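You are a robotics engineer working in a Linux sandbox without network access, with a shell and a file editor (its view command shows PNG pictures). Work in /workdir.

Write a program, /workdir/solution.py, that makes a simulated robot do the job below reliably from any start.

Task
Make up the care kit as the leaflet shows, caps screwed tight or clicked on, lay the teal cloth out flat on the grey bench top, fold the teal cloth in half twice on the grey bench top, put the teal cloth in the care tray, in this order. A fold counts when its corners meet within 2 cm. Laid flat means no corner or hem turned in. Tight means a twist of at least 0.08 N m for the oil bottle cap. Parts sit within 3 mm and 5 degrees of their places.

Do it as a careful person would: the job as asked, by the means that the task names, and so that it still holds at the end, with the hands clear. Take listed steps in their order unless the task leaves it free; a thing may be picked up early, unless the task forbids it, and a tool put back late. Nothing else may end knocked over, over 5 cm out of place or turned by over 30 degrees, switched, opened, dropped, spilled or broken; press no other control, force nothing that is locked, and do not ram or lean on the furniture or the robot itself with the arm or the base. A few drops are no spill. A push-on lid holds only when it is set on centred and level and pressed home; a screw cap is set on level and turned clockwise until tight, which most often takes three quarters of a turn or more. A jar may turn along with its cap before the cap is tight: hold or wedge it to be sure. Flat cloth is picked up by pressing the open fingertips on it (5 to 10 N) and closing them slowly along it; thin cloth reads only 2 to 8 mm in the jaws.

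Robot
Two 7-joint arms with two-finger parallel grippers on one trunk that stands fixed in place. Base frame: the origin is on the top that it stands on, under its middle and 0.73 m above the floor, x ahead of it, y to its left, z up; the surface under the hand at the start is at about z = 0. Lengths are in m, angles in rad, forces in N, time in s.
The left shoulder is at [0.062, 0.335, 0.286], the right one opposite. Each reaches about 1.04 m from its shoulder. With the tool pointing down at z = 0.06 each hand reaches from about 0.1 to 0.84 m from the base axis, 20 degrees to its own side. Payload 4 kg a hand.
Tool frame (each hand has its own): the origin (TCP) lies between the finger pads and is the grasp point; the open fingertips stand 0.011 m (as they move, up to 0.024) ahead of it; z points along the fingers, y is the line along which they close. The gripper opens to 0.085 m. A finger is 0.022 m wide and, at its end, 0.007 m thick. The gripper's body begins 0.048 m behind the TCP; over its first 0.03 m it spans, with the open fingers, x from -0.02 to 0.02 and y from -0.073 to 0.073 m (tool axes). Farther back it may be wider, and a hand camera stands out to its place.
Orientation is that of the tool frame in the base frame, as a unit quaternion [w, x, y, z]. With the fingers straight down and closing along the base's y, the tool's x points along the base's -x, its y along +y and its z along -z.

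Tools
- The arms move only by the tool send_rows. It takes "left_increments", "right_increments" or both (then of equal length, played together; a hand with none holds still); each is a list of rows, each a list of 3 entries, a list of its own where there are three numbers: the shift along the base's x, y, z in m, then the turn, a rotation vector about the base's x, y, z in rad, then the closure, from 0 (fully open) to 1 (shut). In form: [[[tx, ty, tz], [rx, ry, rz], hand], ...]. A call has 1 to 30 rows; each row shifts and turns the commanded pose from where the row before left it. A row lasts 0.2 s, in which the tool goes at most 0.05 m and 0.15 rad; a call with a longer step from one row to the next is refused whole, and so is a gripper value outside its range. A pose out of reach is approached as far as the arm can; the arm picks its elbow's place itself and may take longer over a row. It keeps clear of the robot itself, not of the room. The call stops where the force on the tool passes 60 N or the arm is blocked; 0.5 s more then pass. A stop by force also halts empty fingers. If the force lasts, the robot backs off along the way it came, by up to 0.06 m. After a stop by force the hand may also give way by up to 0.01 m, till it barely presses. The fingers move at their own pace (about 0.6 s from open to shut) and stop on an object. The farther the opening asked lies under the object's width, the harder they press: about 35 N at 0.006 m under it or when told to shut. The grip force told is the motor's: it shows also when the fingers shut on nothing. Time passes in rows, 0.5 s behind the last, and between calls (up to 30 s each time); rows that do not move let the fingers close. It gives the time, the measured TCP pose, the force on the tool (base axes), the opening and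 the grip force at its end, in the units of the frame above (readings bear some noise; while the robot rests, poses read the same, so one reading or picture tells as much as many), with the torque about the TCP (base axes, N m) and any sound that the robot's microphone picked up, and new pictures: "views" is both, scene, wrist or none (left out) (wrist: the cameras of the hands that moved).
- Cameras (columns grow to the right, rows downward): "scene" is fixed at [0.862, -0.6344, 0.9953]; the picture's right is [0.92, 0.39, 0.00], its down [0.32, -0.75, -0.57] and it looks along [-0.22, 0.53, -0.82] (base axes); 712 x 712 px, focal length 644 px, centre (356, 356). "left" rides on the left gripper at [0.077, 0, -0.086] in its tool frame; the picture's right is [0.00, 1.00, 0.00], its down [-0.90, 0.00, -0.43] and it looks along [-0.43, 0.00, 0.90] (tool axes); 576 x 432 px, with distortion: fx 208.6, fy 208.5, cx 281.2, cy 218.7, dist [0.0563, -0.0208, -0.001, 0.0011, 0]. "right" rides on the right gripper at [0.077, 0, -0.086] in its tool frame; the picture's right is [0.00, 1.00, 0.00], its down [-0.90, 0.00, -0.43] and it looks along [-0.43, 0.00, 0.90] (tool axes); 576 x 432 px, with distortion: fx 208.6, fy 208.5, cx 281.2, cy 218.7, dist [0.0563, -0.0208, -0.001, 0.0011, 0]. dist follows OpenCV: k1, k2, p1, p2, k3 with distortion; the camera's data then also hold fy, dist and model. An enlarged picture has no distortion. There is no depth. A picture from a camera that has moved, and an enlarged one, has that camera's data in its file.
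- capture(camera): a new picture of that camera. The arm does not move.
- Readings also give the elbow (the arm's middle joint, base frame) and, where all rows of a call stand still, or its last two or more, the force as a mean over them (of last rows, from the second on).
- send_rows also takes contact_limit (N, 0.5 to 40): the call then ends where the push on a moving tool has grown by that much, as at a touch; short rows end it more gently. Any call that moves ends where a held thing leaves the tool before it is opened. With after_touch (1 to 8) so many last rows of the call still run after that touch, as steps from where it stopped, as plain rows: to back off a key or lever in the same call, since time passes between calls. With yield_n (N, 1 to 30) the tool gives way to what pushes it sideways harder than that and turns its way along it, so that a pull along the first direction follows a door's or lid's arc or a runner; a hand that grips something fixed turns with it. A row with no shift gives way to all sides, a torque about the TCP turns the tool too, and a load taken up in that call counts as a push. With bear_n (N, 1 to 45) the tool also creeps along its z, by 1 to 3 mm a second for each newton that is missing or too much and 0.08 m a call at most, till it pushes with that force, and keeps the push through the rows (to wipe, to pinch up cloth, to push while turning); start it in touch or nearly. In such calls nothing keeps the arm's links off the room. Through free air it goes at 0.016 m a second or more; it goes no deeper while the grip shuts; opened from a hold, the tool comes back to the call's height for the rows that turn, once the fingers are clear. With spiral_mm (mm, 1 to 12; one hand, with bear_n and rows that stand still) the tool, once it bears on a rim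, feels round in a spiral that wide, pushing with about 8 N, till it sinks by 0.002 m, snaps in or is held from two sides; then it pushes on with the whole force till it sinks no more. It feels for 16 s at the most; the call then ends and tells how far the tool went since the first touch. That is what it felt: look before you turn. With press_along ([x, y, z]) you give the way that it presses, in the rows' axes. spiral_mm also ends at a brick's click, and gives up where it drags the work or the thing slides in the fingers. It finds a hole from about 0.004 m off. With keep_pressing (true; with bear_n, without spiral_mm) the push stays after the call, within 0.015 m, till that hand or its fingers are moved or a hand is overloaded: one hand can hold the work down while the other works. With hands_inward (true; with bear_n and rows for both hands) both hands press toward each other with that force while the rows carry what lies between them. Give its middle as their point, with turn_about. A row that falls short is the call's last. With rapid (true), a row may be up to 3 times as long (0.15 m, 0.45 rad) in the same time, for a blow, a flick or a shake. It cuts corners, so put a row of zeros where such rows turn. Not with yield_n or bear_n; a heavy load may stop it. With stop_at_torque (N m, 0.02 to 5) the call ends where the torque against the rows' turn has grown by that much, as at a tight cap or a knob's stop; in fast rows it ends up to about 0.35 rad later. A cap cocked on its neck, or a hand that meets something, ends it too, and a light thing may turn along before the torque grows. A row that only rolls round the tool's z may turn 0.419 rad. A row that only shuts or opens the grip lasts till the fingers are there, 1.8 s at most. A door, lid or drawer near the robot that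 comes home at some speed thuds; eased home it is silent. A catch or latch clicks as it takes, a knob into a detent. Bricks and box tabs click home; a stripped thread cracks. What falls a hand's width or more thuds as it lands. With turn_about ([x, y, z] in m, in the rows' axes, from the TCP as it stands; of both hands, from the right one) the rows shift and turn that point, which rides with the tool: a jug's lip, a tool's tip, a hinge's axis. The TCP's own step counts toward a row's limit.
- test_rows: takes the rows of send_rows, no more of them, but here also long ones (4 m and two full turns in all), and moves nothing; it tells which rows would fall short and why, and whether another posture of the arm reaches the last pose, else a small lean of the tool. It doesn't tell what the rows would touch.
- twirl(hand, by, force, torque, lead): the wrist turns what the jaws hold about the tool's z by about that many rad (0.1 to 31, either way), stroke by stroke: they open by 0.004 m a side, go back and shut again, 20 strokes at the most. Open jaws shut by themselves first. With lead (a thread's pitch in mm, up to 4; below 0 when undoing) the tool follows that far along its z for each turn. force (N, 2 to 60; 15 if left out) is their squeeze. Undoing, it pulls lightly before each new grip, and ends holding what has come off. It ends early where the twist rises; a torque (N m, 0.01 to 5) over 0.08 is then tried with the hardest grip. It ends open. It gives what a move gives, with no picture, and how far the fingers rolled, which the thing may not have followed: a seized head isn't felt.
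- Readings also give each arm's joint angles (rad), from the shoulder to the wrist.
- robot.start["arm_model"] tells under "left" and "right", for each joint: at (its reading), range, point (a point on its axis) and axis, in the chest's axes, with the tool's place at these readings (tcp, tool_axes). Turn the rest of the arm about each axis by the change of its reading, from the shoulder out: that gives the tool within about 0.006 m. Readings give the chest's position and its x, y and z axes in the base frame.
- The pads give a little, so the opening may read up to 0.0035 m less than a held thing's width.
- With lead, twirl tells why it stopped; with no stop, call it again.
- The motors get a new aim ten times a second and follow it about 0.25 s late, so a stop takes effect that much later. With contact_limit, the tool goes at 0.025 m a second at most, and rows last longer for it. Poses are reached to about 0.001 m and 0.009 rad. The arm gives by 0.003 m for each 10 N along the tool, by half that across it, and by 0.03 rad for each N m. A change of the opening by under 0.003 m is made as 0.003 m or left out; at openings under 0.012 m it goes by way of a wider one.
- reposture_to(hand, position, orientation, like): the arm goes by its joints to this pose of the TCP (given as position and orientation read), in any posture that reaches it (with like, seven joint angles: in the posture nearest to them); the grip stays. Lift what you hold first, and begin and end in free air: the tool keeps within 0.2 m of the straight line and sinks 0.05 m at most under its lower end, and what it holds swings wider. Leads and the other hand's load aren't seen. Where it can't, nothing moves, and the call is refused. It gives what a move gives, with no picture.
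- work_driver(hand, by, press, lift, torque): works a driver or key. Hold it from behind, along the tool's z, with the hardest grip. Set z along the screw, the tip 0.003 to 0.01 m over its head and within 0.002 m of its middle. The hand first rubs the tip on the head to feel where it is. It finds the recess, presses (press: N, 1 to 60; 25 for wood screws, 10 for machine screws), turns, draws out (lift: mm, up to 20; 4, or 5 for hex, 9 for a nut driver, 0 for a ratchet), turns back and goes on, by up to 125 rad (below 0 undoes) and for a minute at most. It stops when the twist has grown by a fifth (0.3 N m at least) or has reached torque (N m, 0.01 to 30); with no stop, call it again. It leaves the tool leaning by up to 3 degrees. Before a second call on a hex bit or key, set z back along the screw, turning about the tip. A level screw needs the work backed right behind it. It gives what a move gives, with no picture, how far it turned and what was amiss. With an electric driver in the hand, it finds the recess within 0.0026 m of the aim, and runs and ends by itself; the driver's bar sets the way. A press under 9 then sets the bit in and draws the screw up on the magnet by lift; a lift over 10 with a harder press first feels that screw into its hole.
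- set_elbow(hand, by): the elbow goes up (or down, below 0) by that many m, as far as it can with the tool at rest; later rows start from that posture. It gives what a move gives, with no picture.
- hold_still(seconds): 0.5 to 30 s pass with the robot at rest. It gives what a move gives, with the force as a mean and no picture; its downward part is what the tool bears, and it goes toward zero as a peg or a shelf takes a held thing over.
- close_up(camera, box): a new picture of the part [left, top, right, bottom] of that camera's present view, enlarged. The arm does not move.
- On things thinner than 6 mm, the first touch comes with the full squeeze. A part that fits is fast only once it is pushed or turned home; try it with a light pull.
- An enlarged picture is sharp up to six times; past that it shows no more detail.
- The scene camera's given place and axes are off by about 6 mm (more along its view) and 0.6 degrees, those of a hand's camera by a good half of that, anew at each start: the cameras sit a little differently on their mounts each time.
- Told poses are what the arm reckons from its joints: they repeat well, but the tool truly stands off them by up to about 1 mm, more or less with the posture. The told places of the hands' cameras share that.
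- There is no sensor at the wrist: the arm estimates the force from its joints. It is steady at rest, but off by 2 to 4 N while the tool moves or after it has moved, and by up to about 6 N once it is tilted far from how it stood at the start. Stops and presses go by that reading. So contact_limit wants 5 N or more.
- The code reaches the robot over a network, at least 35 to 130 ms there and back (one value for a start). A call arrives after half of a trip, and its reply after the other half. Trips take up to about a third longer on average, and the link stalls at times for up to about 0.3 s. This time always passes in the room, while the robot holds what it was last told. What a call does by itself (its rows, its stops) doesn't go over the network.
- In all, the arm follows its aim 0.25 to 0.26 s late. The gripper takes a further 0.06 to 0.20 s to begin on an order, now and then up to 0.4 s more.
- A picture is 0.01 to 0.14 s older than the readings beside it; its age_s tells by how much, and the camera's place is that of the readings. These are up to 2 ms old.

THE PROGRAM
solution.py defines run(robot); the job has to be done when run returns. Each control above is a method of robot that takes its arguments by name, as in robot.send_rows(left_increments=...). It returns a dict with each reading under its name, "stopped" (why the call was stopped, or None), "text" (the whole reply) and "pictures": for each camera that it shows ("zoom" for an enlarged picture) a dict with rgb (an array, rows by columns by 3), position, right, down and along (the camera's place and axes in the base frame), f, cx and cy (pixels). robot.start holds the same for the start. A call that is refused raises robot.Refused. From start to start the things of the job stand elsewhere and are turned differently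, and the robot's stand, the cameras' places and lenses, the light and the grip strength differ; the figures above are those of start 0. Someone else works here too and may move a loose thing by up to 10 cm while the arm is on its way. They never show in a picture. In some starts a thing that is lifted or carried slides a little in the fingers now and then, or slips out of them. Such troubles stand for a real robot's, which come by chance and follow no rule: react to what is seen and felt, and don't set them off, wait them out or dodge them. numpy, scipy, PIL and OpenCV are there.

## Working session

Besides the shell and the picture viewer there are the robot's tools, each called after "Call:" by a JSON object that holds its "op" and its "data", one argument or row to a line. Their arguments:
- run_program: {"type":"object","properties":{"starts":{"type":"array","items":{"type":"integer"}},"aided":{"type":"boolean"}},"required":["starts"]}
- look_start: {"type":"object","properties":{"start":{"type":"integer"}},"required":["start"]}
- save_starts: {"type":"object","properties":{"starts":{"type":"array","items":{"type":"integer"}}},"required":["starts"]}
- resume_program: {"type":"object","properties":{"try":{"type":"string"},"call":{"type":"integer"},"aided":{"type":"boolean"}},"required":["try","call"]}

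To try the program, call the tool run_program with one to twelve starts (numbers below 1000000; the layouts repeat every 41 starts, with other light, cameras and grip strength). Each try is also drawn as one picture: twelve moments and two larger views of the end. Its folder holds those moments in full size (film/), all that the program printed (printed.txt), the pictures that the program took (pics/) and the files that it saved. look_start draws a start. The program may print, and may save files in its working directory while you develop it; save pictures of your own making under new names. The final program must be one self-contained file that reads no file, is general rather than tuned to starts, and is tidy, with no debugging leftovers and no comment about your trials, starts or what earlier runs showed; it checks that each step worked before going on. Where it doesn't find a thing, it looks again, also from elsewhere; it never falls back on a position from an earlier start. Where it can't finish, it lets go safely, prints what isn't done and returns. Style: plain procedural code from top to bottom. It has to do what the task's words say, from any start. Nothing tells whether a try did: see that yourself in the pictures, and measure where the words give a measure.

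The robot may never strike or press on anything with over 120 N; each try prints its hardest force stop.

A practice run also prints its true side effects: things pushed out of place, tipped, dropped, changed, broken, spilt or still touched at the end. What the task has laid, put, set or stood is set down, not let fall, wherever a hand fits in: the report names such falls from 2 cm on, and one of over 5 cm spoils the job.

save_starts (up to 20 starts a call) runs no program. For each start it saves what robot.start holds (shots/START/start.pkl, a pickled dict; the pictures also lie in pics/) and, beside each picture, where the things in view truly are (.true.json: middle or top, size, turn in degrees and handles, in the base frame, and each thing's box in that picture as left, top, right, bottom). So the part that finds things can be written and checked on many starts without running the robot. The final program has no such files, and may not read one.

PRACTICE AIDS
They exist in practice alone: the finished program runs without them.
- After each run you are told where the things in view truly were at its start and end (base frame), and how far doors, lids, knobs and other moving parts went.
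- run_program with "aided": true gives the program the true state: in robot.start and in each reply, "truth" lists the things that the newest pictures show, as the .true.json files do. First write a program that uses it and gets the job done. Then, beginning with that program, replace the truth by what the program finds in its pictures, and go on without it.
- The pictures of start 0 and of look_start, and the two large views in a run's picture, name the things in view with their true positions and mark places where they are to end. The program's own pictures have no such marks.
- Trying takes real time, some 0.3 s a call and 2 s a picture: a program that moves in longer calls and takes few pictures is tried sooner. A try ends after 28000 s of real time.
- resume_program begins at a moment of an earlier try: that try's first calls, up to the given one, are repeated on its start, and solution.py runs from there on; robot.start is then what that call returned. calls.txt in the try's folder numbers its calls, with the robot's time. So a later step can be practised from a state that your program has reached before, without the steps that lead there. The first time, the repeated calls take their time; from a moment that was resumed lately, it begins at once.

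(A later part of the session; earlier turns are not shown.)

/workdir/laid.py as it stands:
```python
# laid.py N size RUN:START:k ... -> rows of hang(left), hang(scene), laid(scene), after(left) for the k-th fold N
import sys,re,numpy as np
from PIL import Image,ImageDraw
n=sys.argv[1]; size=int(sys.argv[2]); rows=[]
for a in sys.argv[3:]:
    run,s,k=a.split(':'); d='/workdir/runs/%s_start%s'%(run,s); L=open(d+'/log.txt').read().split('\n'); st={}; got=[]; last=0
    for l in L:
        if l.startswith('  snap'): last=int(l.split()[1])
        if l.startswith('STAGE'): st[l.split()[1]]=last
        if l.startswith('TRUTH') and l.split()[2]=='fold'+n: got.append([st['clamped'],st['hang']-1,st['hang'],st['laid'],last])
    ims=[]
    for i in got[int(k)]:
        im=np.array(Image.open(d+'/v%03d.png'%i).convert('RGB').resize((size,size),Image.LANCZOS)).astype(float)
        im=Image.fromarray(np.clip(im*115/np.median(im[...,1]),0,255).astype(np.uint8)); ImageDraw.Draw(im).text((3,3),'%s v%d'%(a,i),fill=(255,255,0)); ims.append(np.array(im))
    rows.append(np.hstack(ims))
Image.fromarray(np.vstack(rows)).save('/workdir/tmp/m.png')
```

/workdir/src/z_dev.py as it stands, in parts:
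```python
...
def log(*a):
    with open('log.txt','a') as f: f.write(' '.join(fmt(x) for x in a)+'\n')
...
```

View /workdir/tmp/m.png

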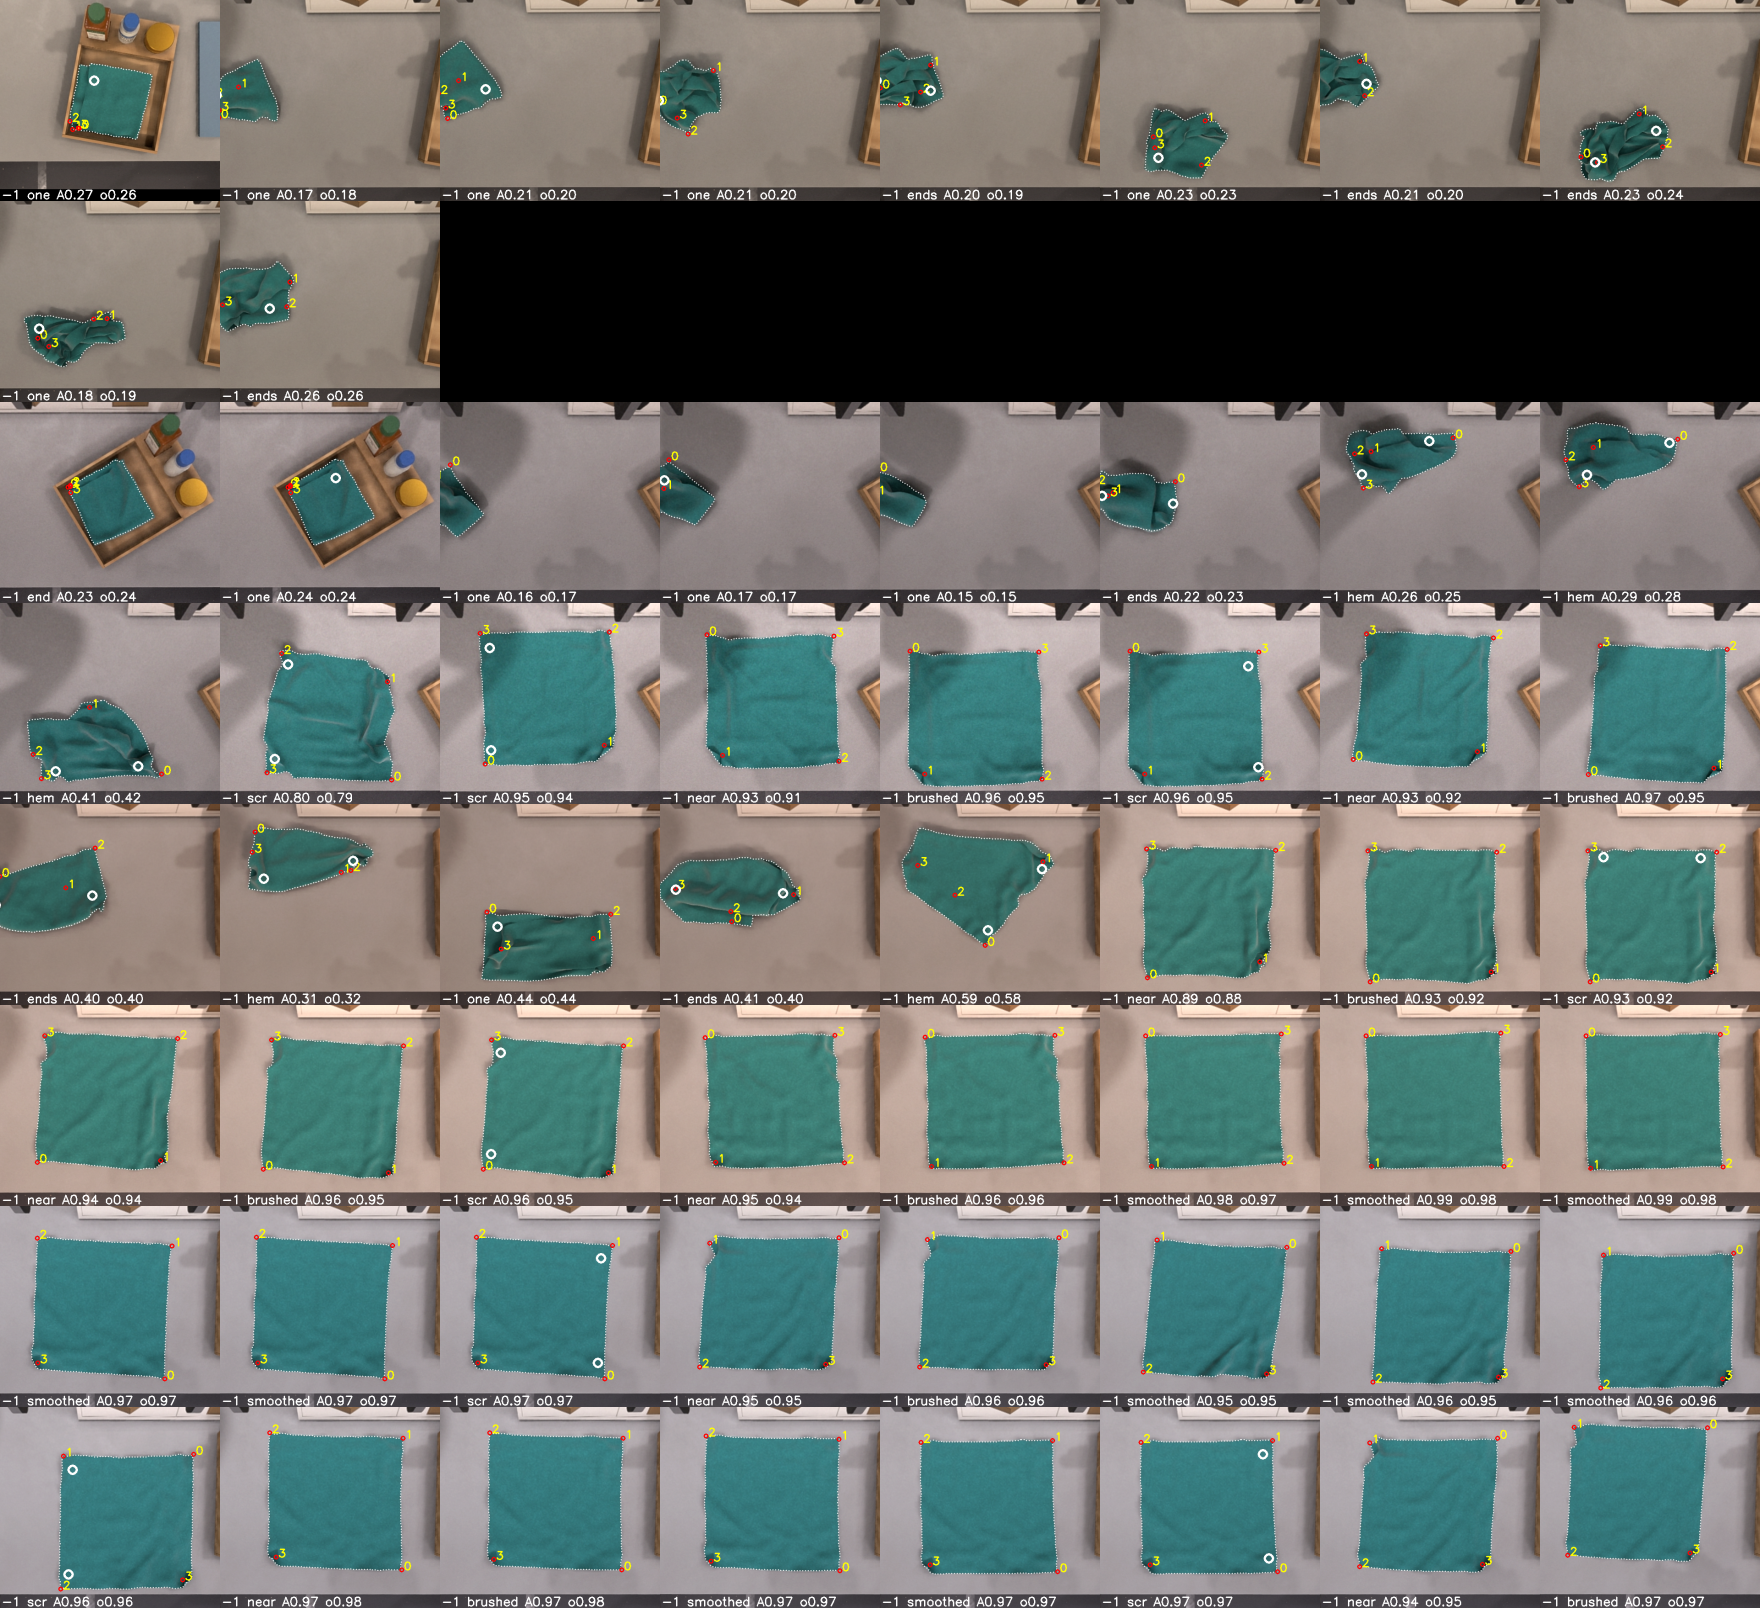

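```bash
cd /workdir; cat > dec3.py <<'EOF'
import sys,re,glob,numpy as np
def tup(s): return np.array(eval(s[s.index('(('):s.index('))')+2].replace(') (','),(').replace(' ',',')),float)
def arrs(l): return [np.array(eval(x)) for x in re.findall(r'\[\[.*?\]\]',l)]
R=[]
for run in sys.argv[1:]:
  for d in sorted(glob.glob('/workdir/runs/%s_start*'%run),key=lambda d:int(d.split('start')[1])):
    L=open(d+'/log.txt').read().split('\n'); st={}
    for i,l in enumerate(L):
        if l.startswith('TRUTH'):
            t=l.split()[2]; C=1000*tup(l)
            if t.startswith('slid') or t=='flat': st={'slid':C}
            if t=='fold2' and 'laid' in st and 'near' in st:
                H=st['hang']; o=np.argsort(H[:,2]); b,a=o[:2],o[2:]; m=lambda X,i:X[i].mean(0)
                n0,f0=1000*st['near0'],1000*st['far0']; n=1000*st['near']; fi=1000*st['first']
                r=[*(f0[:,0]-739),*(f0-n0)[:,0],*(n-n0)[:,0],*(n-n0)[:,1],fi[0,1]-fi[1,1],n[0,1]-n[1,1],(n-f0)[:,1].mean(),*st['z'],m(C,a)[0]-m(C,b)[0]]
                R.append((run+' '+d.split('start')[1],r))
        elif l.startswith('STAGE'): st[l.split()[1]]=tup(l)
        elif l.startswith('FOLD '): st['first']=arrs(l)[0]
        elif l.startswith('EDGE'): st['near0'],st['far0']=arrs(l)[:2]
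        elif l.startswith('NEAR'):
            st['near']=arrs(l)[0]; mv=[x for x in L[i-3:i] if x.startswith('  mv')][-1]; st['z']=[1000*eval(x)[2] for x in re.findall(r'\d (\[[^\]]*\]) e',mv)]
print('          overL   overR   lenL    lenR   drawL   drawR    dyL     dyR    span    nearW   skew    zL      zR     fin')
for s,r in sorted(R,key=lambda t:t[1][-1]): print('%8s'%s,' '.join('%7.1f'%x for x in r))
np.set_printoptions(precision=2,suppress=True,linewidth=200)
A=np.array([r for _,r in R]); print('corr',np.corrcoef(A.T)[-1])
EOF
python3 dec3.py 037 038; python3 dec3.py 036 035 034 2>&1 | tail -30
```

```text
          overL   overR   lenL    lenR   drawL   drawR    dyL     dyR    span    nearW   skew    zL      zR     fin
  037 20    15.1    18.3   295.3   291.3     7.5     5.3     3.2     0.4   105.0   142.8    -6.3   144.3   142.9   -20.5
  038 67    18.6    18.9   295.0   301.7    24.3    18.8    12.8    11.7   108.4   139.5    15.6   144.3   143.7   -19.5
  038 54    15.4    21.3   294.8   298.9    -3.4     1.1    -6.0    -1.4   107.3   137.4     0.3   142.1   141.9   -16.0
  037 21    16.2    19.3   294.3   293.9    22.7    17.9     8.7     9.8   109.0   141.3     4.8   145.4   145.5   -12.0
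  037 10    17.3    20.6   300.8   297.1    14.5    14.3    -0.8    -0.7   107.0   145.7   -13.5   146.8   145.6    -7.0
  037 16    18.5    19.5   301.7   288.8     6.3     2.1     0.6     3.7   103.9   136.4   -16.4   146.2   142.7    -7.0
  038 67    17.9    18.9   298.4   295.5    12.0    10.6     4.5     2.3   106.0   146.2    -0.3   142.9   142.2    -6.0
  037 23    16.7    20.7   300.8   287.4     6.5     3.9     1.6     1.6   107.1   143.1   -24.7   145.0   145.3    -5.5
  037 14    15.6    19.9   296.0   290.4     5.1     3.8     0.5     0.6   106.3   145.3   -16.8   144.0   143.5    -5.0
  037 22    16.6    19.8   298.1   292.1     6.4     6.7     1.6    -0.3   106.8   142.7   -11.6   146.2   147.3    -4.5
   037 8    19.9    22.9   294.3   292.9     3.6    -1.3     0.0    -3.0   106.8   144.8   -14.4   144.1   143.4    -3.0
  038 41    14.2    19.0   301.8   291.1     7.7     5.5     1.5     0.6   107.0   144.3   -27.0   144.0   144.7    -2.5
  038 50    16.0    22.7   299.5   295.8     5.7     5.7    -0.3    -0.5   108.4   142.5   -23.9   143.8   140.5    -2.5
  038 49    21.7    20.6   298.1   289.3     5.8     3.5     0.0    -4.1   107.8   147.8   -18.3   145.4   141.4    -1.5
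  037 17    16.3    20.6   296.9   290.1     1.6     1.8     0.7     0.9   106.8   144.9   -19.2   143.6   146.8    -1.0
  037 18    14.3    21.2   299.8   287.8     4.0     3.8     0.9     0.7   108.0   141.9   -21.7   146.6   145.6    -0.5
  038 41    15.6    19.4   298.4   290.1     4.7     3.0     2.3     0.9   107.0   145.9   -16.9   144.5   143.4     0.0
  037 12    16.2    18.2   294.9   292.3     7.3     2.9     0.7    -4.6   107.2   152.5   -11.6   146.1   146.3     1.0
  038 60    17.6    23.1   297.4   290.2     1.3     0.0     0.6     1.5   106.7   140.5   -18.0   146.0   144.1     1.0
  038 60    17.3    21.2   299.3   303.6     0.6     1.9    -1.9     0.3   104.8   132.2    -2.0   144.9   141.4     1.5
  038 48    13.6    19.6   296.0   295.1     6.7     6.0     0.9     2.2   105.7   141.0   -11.6   144.6   141.8     2.5
  038 65    16.7    21.4   301.9   294.9     6.6    14.6    -0.4    -4.0   107.1   144.5   -13.1   139.6   143.4     2.5
  038 52    15.3    24.8   298.3   293.6    17.3     6.4    13.4     9.8   107.6   149.8   -20.6   144.4   142.9     4.5
  038 65    19.5    18.2   300.8   288.2    10.8     8.2     3.2     0.6   108.1   145.7   -21.9   142.9   144.7     6.5
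  038 47    15.8    18.0   294.6   288.0     1.9    -0.9     0.4     0.5   106.9   141.7   -15.8   145.4   141.8    10.5
corr [-0.02  0.17  0.28 -0.35 -0.32 -0.38 -0.16 -0.3   0.03  0.27 -0.61  0.02 -0.04  1.  ]
          overL   overR   lenL    lenR   drawL   drawR    dyL     dyR    span    nearW   skew    zL      zR     fin
   035 8    15.5    19.7   293.4   292.4     2.4     3.3     0.1    -1.4   104.0   147.4    -7.5   147.1   143.0   -10.0
   035 3    16.2    19.3   296.8   296.5    10.8     8.0     0.6     0.9   105.7   138.7   -16.6   147.0   146.5    -7.5
   036 6    17.5    19.0   296.4   287.7    16.0    16.0     7.1     9.2   108.9   144.2    -7.5   129.1   131.5    -4.0
   036 9    13.4    22.7   300.3   297.7     0.1     2.2    -2.9     0.0   107.0   138.6   -15.4   131.2   131.7    -2.0
   036 7    19.0    21.1   294.3   286.9     4.5     4.0     2.4    -3.2   109.9   148.4   -12.7   127.3   126.8    -1.0
  035 15    21.6    21.0   301.4   284.5     8.6     0.0     1.6     4.3   108.5   140.7   -17.9   145.6   143.6     0.0
  036 25    14.2    20.6   304.6   291.0    11.5    10.6     0.7     0.1   107.2   148.4   -28.6   130.0   130.5     1.0
   035 9    17.7    20.6   301.0   283.2     9.3     7.0     2.7    -3.5   105.8   153.3   -29.3   144.3   142.8     2.5
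   035 1    20.0    20.5   296.6   267.6    10.3    12.1     2.4    -1.7   115.2   144.9   -28.7   146.7   146.5     3.0
  035 11    17.0    18.4   302.6   289.3    18.3    16.8     0.7    -1.6   108.8   161.4   -16.2   147.5   144.6     3.5
  036 29    16.4    20.6   298.1   291.7     8.4     9.1     2.9     0.0   108.6   144.6   -18.5   131.0   131.4     5.5
   035 2    14.2    19.3   302.6   291.4    13.5    11.1     6.9     7.1   104.0   145.0   -20.5   145.6   146.0     5.5
   035 7    15.0    18.4   301.9   289.4     3.6     5.3     0.3    -1.7   102.3   145.3   -16.9   144.5   143.8     5.5
   035 0    18.0    22.5   299.2   291.0     8.8     7.3     4.7     1.0   103.7   144.8   -13.0   145.4   143.8     7.5
  036 12    17.1    20.7   294.5   284.6     3.9     1.5     2.4     1.3   107.0   143.6   -11.5   129.9   128.1     8.0
  036 13    19.5    21.6   304.7   293.6     6.5     8.8     0.4     2.4   106.4   147.5   -18.7   130.0   130.7     8.5
   036 4    17.3    22.5   298.6   296.3    12.3    12.7     0.0    -0.5   106.6   142.2   -16.4   130.5   131.6    12.5
  036 19    18.5    18.7   299.4   282.9     7.3     4.4     1.8     4.4   108.9   147.5   -22.6   131.0   127.3    13.5
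  036 11    17.0    18.7   303.8   287.4    11.0     9.4     4.1     5.4   113.8   146.4   -29.9   131.8   130.2    36.5
corr [ 0.12 -0.12  0.45 -0.12  0.15  0.12  0.22  0.27  0.38  0.1  -0.5  -0.31 -0.35  1.  ]
```

```bash
cd /workdir; cat >> dec3.py <<'EOF'
names='overL overR lenL lenR drawL drawR dyL dyR span nearW skew zL zR'.split()
keep=abs(A[:,-1])<30; A=A[keep]; runs=np.array([s[:3] for s,_ in R])[keep]
D=np.column_stack([runs==r for r in sorted(set(runs))]).astype(float)
F={n:A[:,i] for i,n in enumerate(names)}; F['skew0']=F['skew']-(F['dyL']+F['dyR'])/2; F['draw']=(F['drawL']+F['drawR'])/2; F['dlen']=F['lenL']-F['lenR']
import itertools
y=A[:,-1]; res=[]
for k in (0,1,2):
  for c in itertools.combinations(F,k):
    X=np.column_stack([D]+[F[n]-F[n].mean() for n in c]); b=np.linalg.lstsq(X,y,rcond=None)[0]; Hh=X@np.linalg.pinv(X); loo=(y-X@b)/(1-np.diag(Hh))
    res.append((np.sqrt((loo**2).mean()),c,b))
print(res[0]); [print(r) for r in sorted(res,key=lambda r:r[0])[:8]]
EOF
python3 dec3.py 035 036 037 038 | tail -9; python3 laid.py 2 380 037:21:0 038:60:1 038:67:0 038:48:0 037:17:0
```

```text
(np.float64(7.172601524602349), (), array([ 1.11,  4.67, -5.91, -1.36]))
(np.float64(6.059353475371449), ('skew',), array([-0.47,  3.82, -5.38, -0.21, -0.45]))
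(np.float64(6.077446216668031), ('span', 'skew'), array([-0.74,  4.13, -5.48, -0.15, -0.4 , -0.46]))
(np.float64(6.1456599132173215), ('overL', 'skew'), array([-0.62,  3.77, -5.28, -0.17,  0.36, -0.45]))
(np.float64(6.152538728735547), ('nearW', 'skew'), array([-0.77,  3.76, -5.32, -0.03,  0.16, -0.42]))
(np.float64(6.181188715239324), ('dyR', 'skew0'), array([-0.65,  3.98, -5.36, -0.22, -0.41, -0.44]))
(np.float64(6.191390857388032), ('skew', 'zL'), array([-2.07,  8.37, -6.74, -1.04, -0.44,  0.39]))
(np.float64(6.204859405926208), ('dyR', 'skew'), array([-0.48,  3.84, -5.39, -0.21, -0.03, -0.44]))
(np.float64(6.215748365322346), ('drawR', 'skew'), array([-0.35,  3.91, -5.46, -0.28, -0.06, -0.43]))
```

```bash
cd /workdir; cat > pre2.py <<'EOF'
# last plan view before fold 2 (slid2) for given cases
import sys,glob,numpy as np,cv2
from PIL import Image
ims=[]
for a in sys.argv[1:]:
    run,s,k=a.split(':'); d='/workdir/runs/%s_start%s'%(run,s); tags=[l.split()[2] for l in open(d+'/log.txt') if l.startswith('TRUTH')]
    fs=sorted(glob.glob(d+'/d*_plan.png'),key=lambda f:int(f.split('_')[-2])); i=[i for i,t in enumerate(tags) if t=='fold2'][int(k)]
    col=[np.array(Image.open(fs[j]))[:,60:400] for j in (i-1,i)]; im=np.vstack(col).copy(); cv2.putText(im,a,(3,20),0,0.7,(255,255,0),2); ims.append(im)
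rows=[np.hstack(ims[i:i+6]) for i in range(0,len(ims),6)]
Image.fromarray(np.vstack(rows)).save('/workdir/tmp/m.png')
EOF
python3 pre2.py 037:20:0 038:67:1 038:54:0 037:21:0 038:60:1 038:67:0 038:41:1 038:48:0 037:17:0 038:47:0 038:65:1 038:52:0
```

```text
(no output)
```

View /workdir/tmp/m.png

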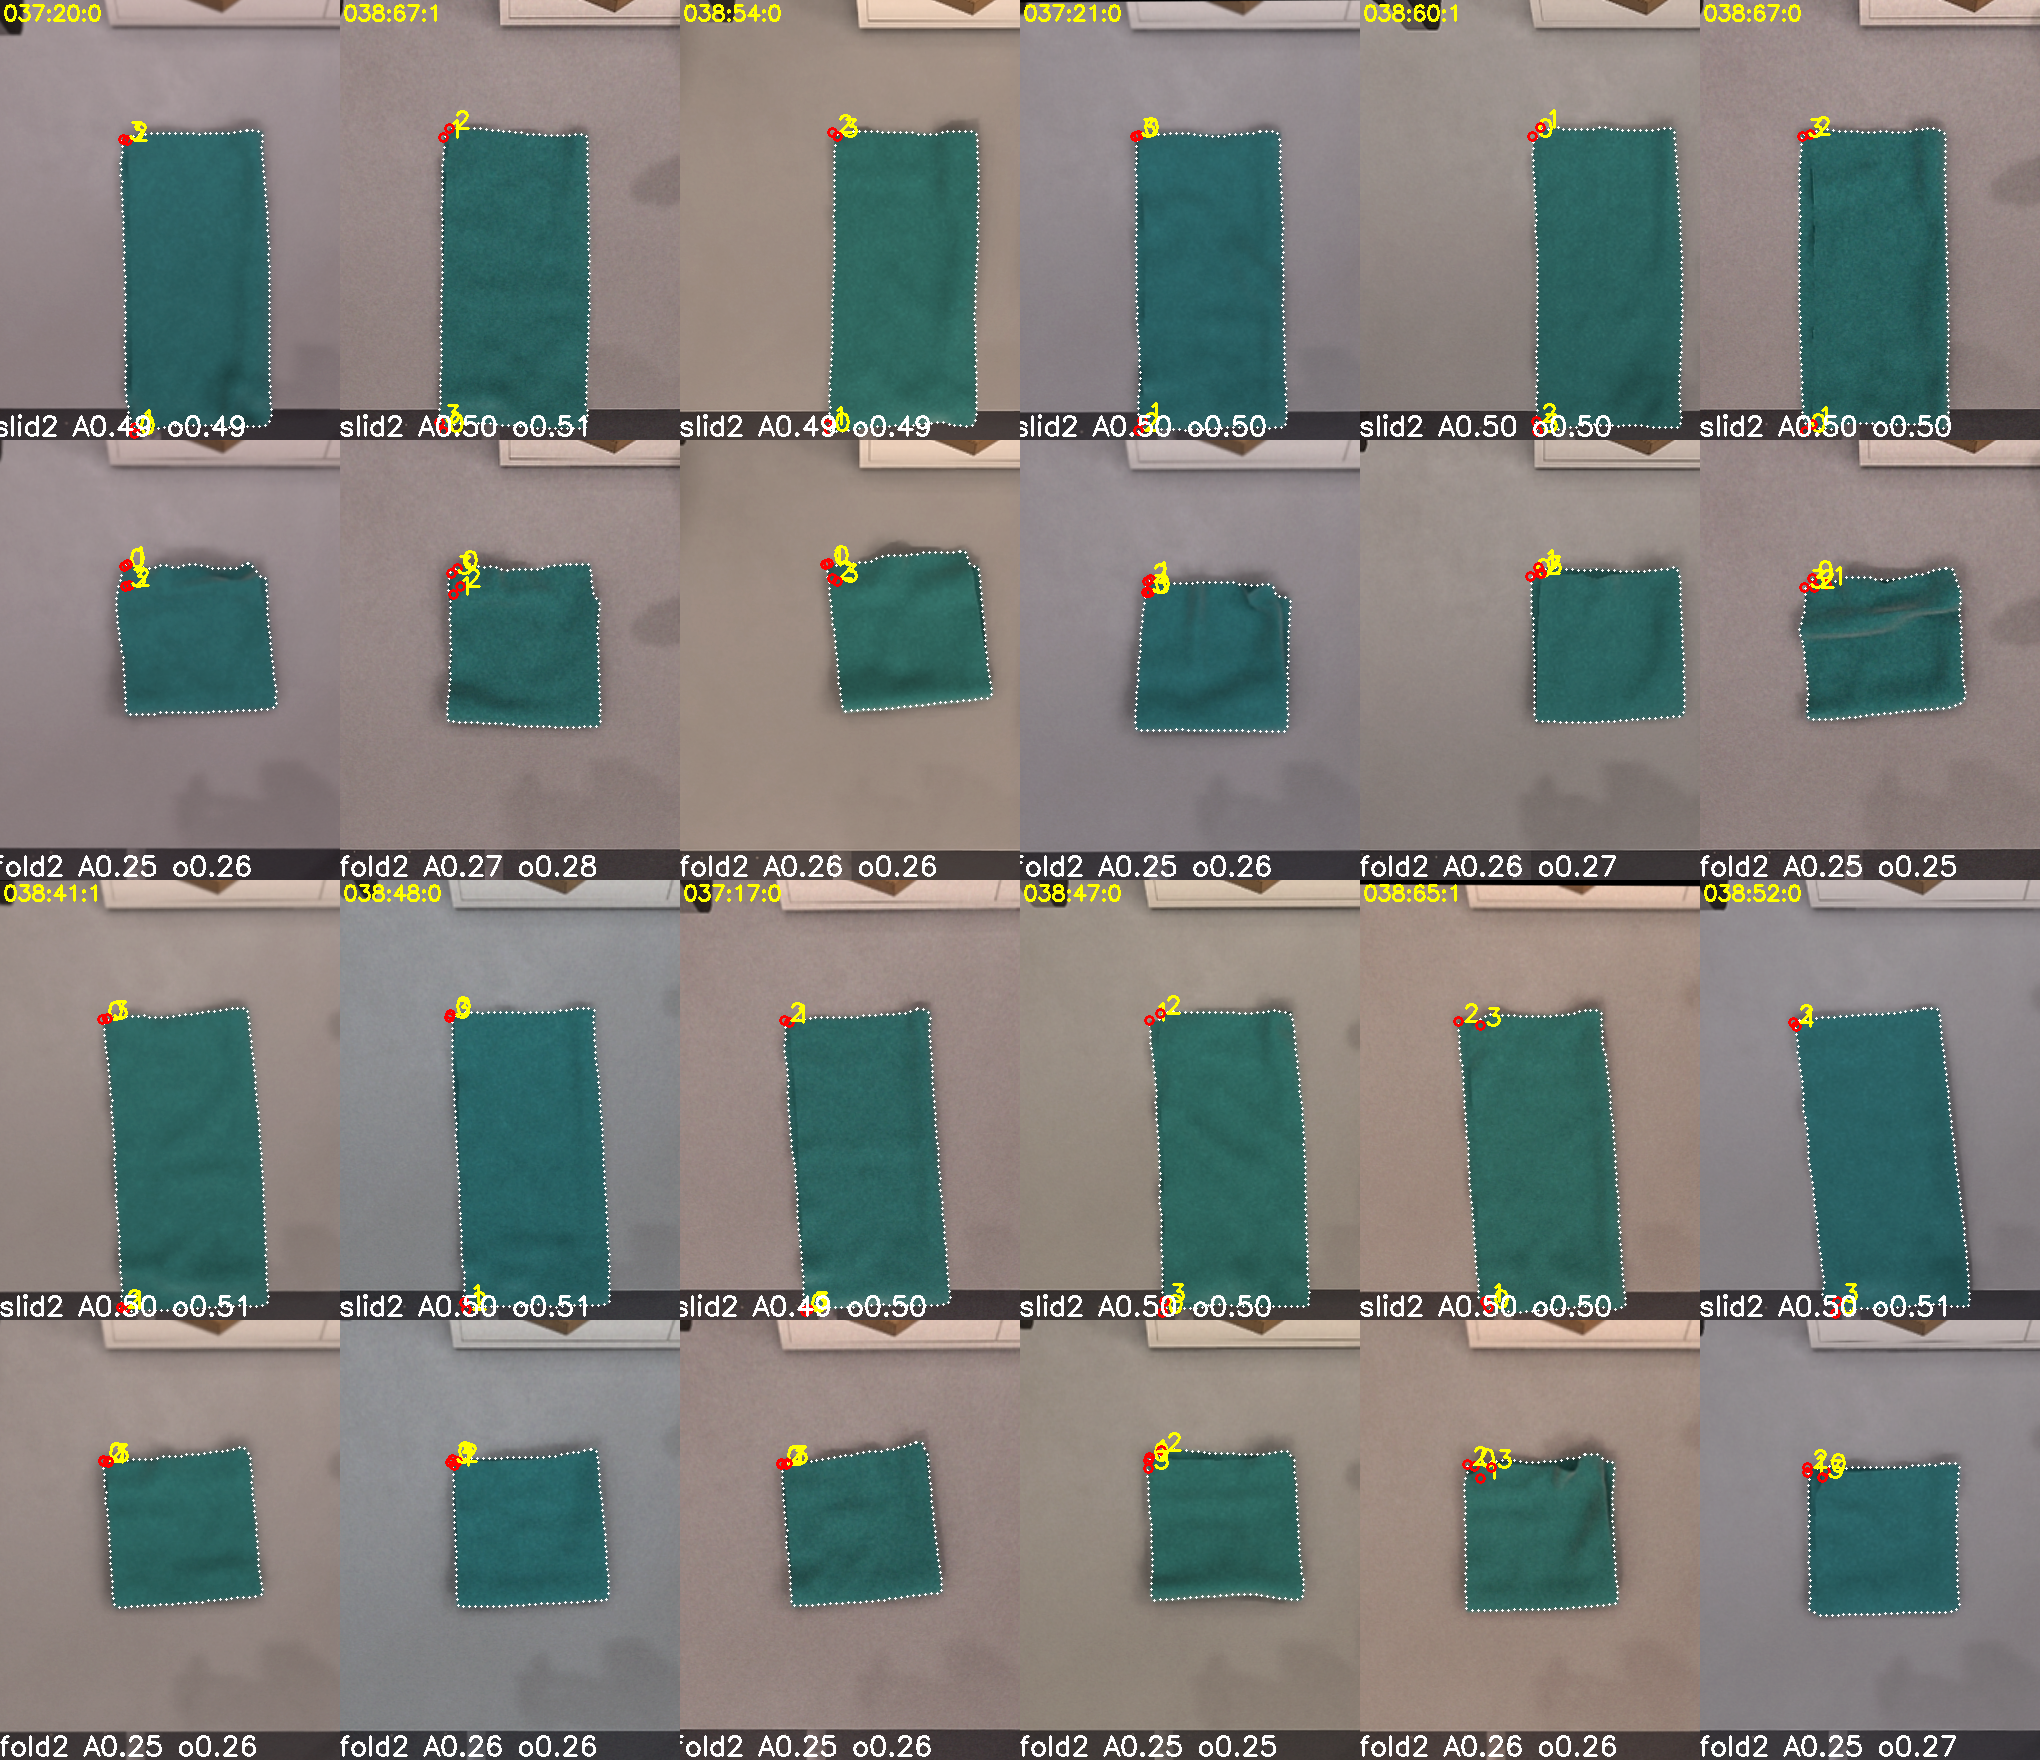

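```bash
cd /workdir; grep -h INHAND runs/038_start*/log.txt runs/019_start*/log.txt | python3 -c "
import sys,re,collections
D=collections.defaultdict(list)
for l in sys.stdin:
    m=re.match(r'INHAND ([a-z ]+) ([-\d.]+) \[[^\]]*\] ([-\d.]+)',l); D[m.group(1)].append(round(max(float(m.group(2)),float(m.group(3))),2))
for k,v in D.items(): print(k,sorted(v))
"; ls tmp | grep src_; grep -n "ways_in(\|half" tmp/src_037/d_fold.py 2>/dev/null | head; grep -n "ways_in(" runs/037_start8/solution.py; cat build.sh; sed -n '/^def leaned/,/^def /p;/^def go(/,/^def /p' src/a_core.py; grep -B3 -A22 "^GAPS (0.0008" runs/038_start60/log.txt | cut -c1-200
```

```text
tin [0.9, 0.91, 0.92, 0.95, 0.98, 0.99, 1.01, 1.03, 1.04, 1.04, 1.04, 1.04, 1.06, 1.06, 1.12, 1.13, 1.16, 1.16, 1.16, 1.16, 1.16, 1.2, 1.29, 1.3]
oil bottle [0.48, 0.49, 0.77, 0.79, 0.84, 0.88, 0.92, 0.93, 0.94, 0.97, 0.98, 0.99, 0.99, 1.0, 1.01, 1.05, 1.06, 1.07, 1.09, 1.09, 1.15, 1.16, 1.22, 1.22, 1.3, 1.35]
soap bottle [0.55, 0.62, 0.63, 0.63, 0.66, 0.66, 0.66, 0.67, 0.69, 0.69, 0.69, 0.7, 0.71, 0.71, 0.72, 0.72, 0.73, 0.74, 0.74, 0.75, 0.77]
oil bottle cap [0.18, 0.86, 0.95, 0.97, 0.98, 1.02, 1.04, 1.06, 1.06, 1.13, 1.15, 1.16, 1.19, 1.22, 1.23, 1.23, 1.26, 1.27, 1.28, 1.29]
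soap bottle cap [0.9, 0.9, 0.91, 0.91, 1.04, 1.05, 1.12, 1.12, 1.14, 1.17, 1.17, 1.17, 1.18, 1.19, 1.23, 1.24, 1.27, 1.28, 1.29]
tin lid [0.91, 0.93, 0.96, 0.99, 1.03, 1.05, 1.06, 1.06, 1.07, 1.07, 1.09, 1.09, 1.1, 1.11, 1.14, 1.15, 1.17, 1.19, 1.22, 1.24]
src_016
src_019
src_021
src_022
src_026
src_029
src_031
src_032
src_033
src_034
src_035
src_036
src_037
src_037b
src_038
212:def ways_in(reach, half):
219:            ends = c + R @ vec(0, -0.036, 0.02) + (reach - CLOTH / 4 - 0.004) * way + half * SIDES * np.cross(EZ, way)
246:    options = ways_in((first - near)[:, 0].mean(), norm(first[0] - first[1]) / 2 - 0.002)
1927:def ways_in(reach, half):
1961:    options = ways_in((first - near)[:, 0].mean(), norm(first[0] - first[1]) / 2 - 0.002)
#!/bin/bash
cd /workdir; cat src/*.py "$@" > solution.py; python3 -c "import ast;ast.parse(open('solution.py').read())"; wc -l solution.py; date
def leaned(h, p, R, axis=None, span=0.69):
    """The axes R, leaned no more than it takes to reach p with a bent elbow."""
    if axis is None:
        axis = unit(np.cross(p - shoulder(h), EZ))
    options = [rot(axis * a) @ R for a in sorted(np.radians(np.arange(-40, 41, 2)), key=abs)]
    return min(options, key=lambda option: max(arm_span(h, p, option), span))


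def rows_for(legs, coarse=False):
def go(h, p=None, R=None, gap=None, speed=0.24, **options):
    return move({h: (p, R, gap), "speed": speed}, **options)


# ---------------------------------------------------------------- pictures

def view_of(camera, pic):
ELBOW [0.4631, 0.3332, 0.4083] [0.6, -1.9, 0.0] [0.7, 2.9, 0.9]
  mv t=1053.9 w=2866 (r 18 [0.7586, -0.1014, 0.0218] e [2.3, 0.3, 2.1] gap 0.0032 23.7 F [1.6, 1.2, 2.3] q7 0.325 el 0.348 )
  mv t=1057.9 w=2892 (l 17 [0.7526, 0.0432, 0.0237] e [-0.2, -0.2, 1.2] gap 0.0008 23.0 F [0.6, -2.1, 1.7] q7 0.227 el 0.407 )
GAPS (0.0008 0.0032) ([0.6, -2.1, 1.7] [2.2, 2.1, 3.7])
  snap 146 scene
STAGE clamped 146 ((773 -91 13) (766 -101 21) (765 -99 20) (767 -97 20)) (2 3 4 11 13 15)
WAYSIN ((-0.8817 (0.55 0.55) -0.4367 0 0.0065 0.0444) (-0.7517 (0.55 0.42) -0.4367 0 0.0065 0.033))
  mv t=1064.5 w=2932 (l 15 [0.6242, 0.0432, 0.2706] e [-0.3, -0.8, 0.9] gap 0.0008 22.8 F [0.5, -3.0, 1.3] q7 1.279 el 0.564 ) (r 15 [0.6254, -0.0987, 0.266] e [-1.1, 0.3, -3.7] gap 0.0032 22.9 F [0.7
  mv t=1067.6 w=2948 (l 18 [0.5534, 0.3156, 0.2548] e [25.2, -11.7, 48.3] gap 0.0 18.7 F [0.2, 0.6, 0.7] q7 1.831 el 0.519 OFF) (r 18 [0.495, 0.1887, 0.2537] e [25.5, -12.7, 47.2] gap 0.0032 22.7 F [0
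  mv t=1073.5 w=2981 (l 26 [0.5537, 0.0434, 0.0372] e [-0.8, -0.0, -0.3] gap 0.0 18.6 F [-0.2, -1.3, 2.2] q7 0.464 el 0.531 ) (r 26 [0.557, -0.1023, 0.0345] e [0.5, -0.6, -0.2] gap 0.0032 22.3 F [0.3,
  mv t=1077.0 w=2997 (l 11 [0.551, 0.0598, 0.1854] e [-0.5, -0.7, -1.4] gap 0.03 0.0 F [0.2, -1.3, 1.2] q7 0.281 el 0.617 )
  mv t=1080.0 w=3008 (r 11 [0.5536, -0.1278, 0.1805] e [0.1, -0.4, 0.4] gap 0.03 0.0 F [0.7, 1.3, -0.2] q7 0.358 el 0.57 )
  mv t=1083.1 w=3012 (l 9 [0.5055, -0.092, 0.3351] e [-0.4, 0.5, -1.0] gap 0.0853 0.2 F [-1.1, -1.2, -0.3] q7 -0.789 el 0.603 ) (r 9 [0.4208, -0.45, 0.2793] e [0.8, 0.0, -0.7] gap 0.0853 0.0 F [0.0, 0
  snap 147 left
FLAT 0.036 0.2117 [0.1322, 0.1522, 0.1169, 0.1469] [0.0185, 0.0026, 0.0063, 0.0213] 0.0166
TRUTH -1 one A0.21 0.22 0.043 pairs [14.0, 29.0, 43.0, 52.0, 65.0, 74.0] ((0.55 -0.079 0.04) (0.522 -0.085 0.036) (0.497 -0.076 0.002) (0.489 -0.065 0.001))
  mv t=1087.5 w=3020 (l 14 [0.3996, 0.549, 0.33] e [-0.4, -1.0, 0.0] gap 0.0853 0.2 F [-1.1, -1.3, 0.8] q7 0.726 el 0.701 )
  mv t=1090.4 w=3028 (r 12 [0.5873, -0.1425, 0.023] e [1.0, 1.6, -0.4] gap 0.0525 0.5 F [0.6, 1.2, 1.7] q7 -0.761 el 0.534 )
  mv t=1099.0 w=3082 (r 13 [0.5884, -0.1426, 0.0268] e [2.1, 1.5, 3.4] gap 0.0073 4.4 F [0.7, 1.2, 6.5] q7 -0.759 el 0.538 )
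  mv t=1101.9 w=3099 (r 2 [0.5867, -0.1442, 0.0364] e [-1.7, -1.6, -4.4] gap 0.0035 22.8 F [0.1, 2.9, 0.1] q7 -0.752 el 0.543 )
GAPS (0.0035) ([0.1, 2.9, 0.1]) 0.052 7
  mv t=1108.5 w=3151 (r 30 [0.5276, -0.3322, 0.0394] e [-0.4, 0.3, 0.4] gap 0.0035 22.9 F [0.6, 2.2, 1.4] q7 -0.459 el 0.591 )
  mv t=1109.6 w=3156 (r 1 [0.5273, -0.3327, 0.0395] e [-0.7, -0.2, 0.5] gap 0.0405 0.0 F [1.5, 1.6, 0.9] q7 -0.468 el 0.591 )
  mv t=1111.2 w=3160 (r 5 [0.5262, -0.3825, 0.2301] e [-1.1, 0.2, 0.6] gap 0.0405 0.1 F [1.2, 1.0, -0.3] q7 -0.215 el 0.659 )
  mv t=1114.7 w=3166 (l 15 [0.5045, -0.0934, 0.3354] e [-1.4, -0.9, -0.7] gap 0.0853 0.0 F [-2.0, -0.3, 2.1] q7 -0.808 el 0.601 ) (r 15 [0.419, -0.4495, 0.2809] e [-1.0, 0.5, 0.9] gap 0.0853 0.0 F [1.
  snap 148 left
```

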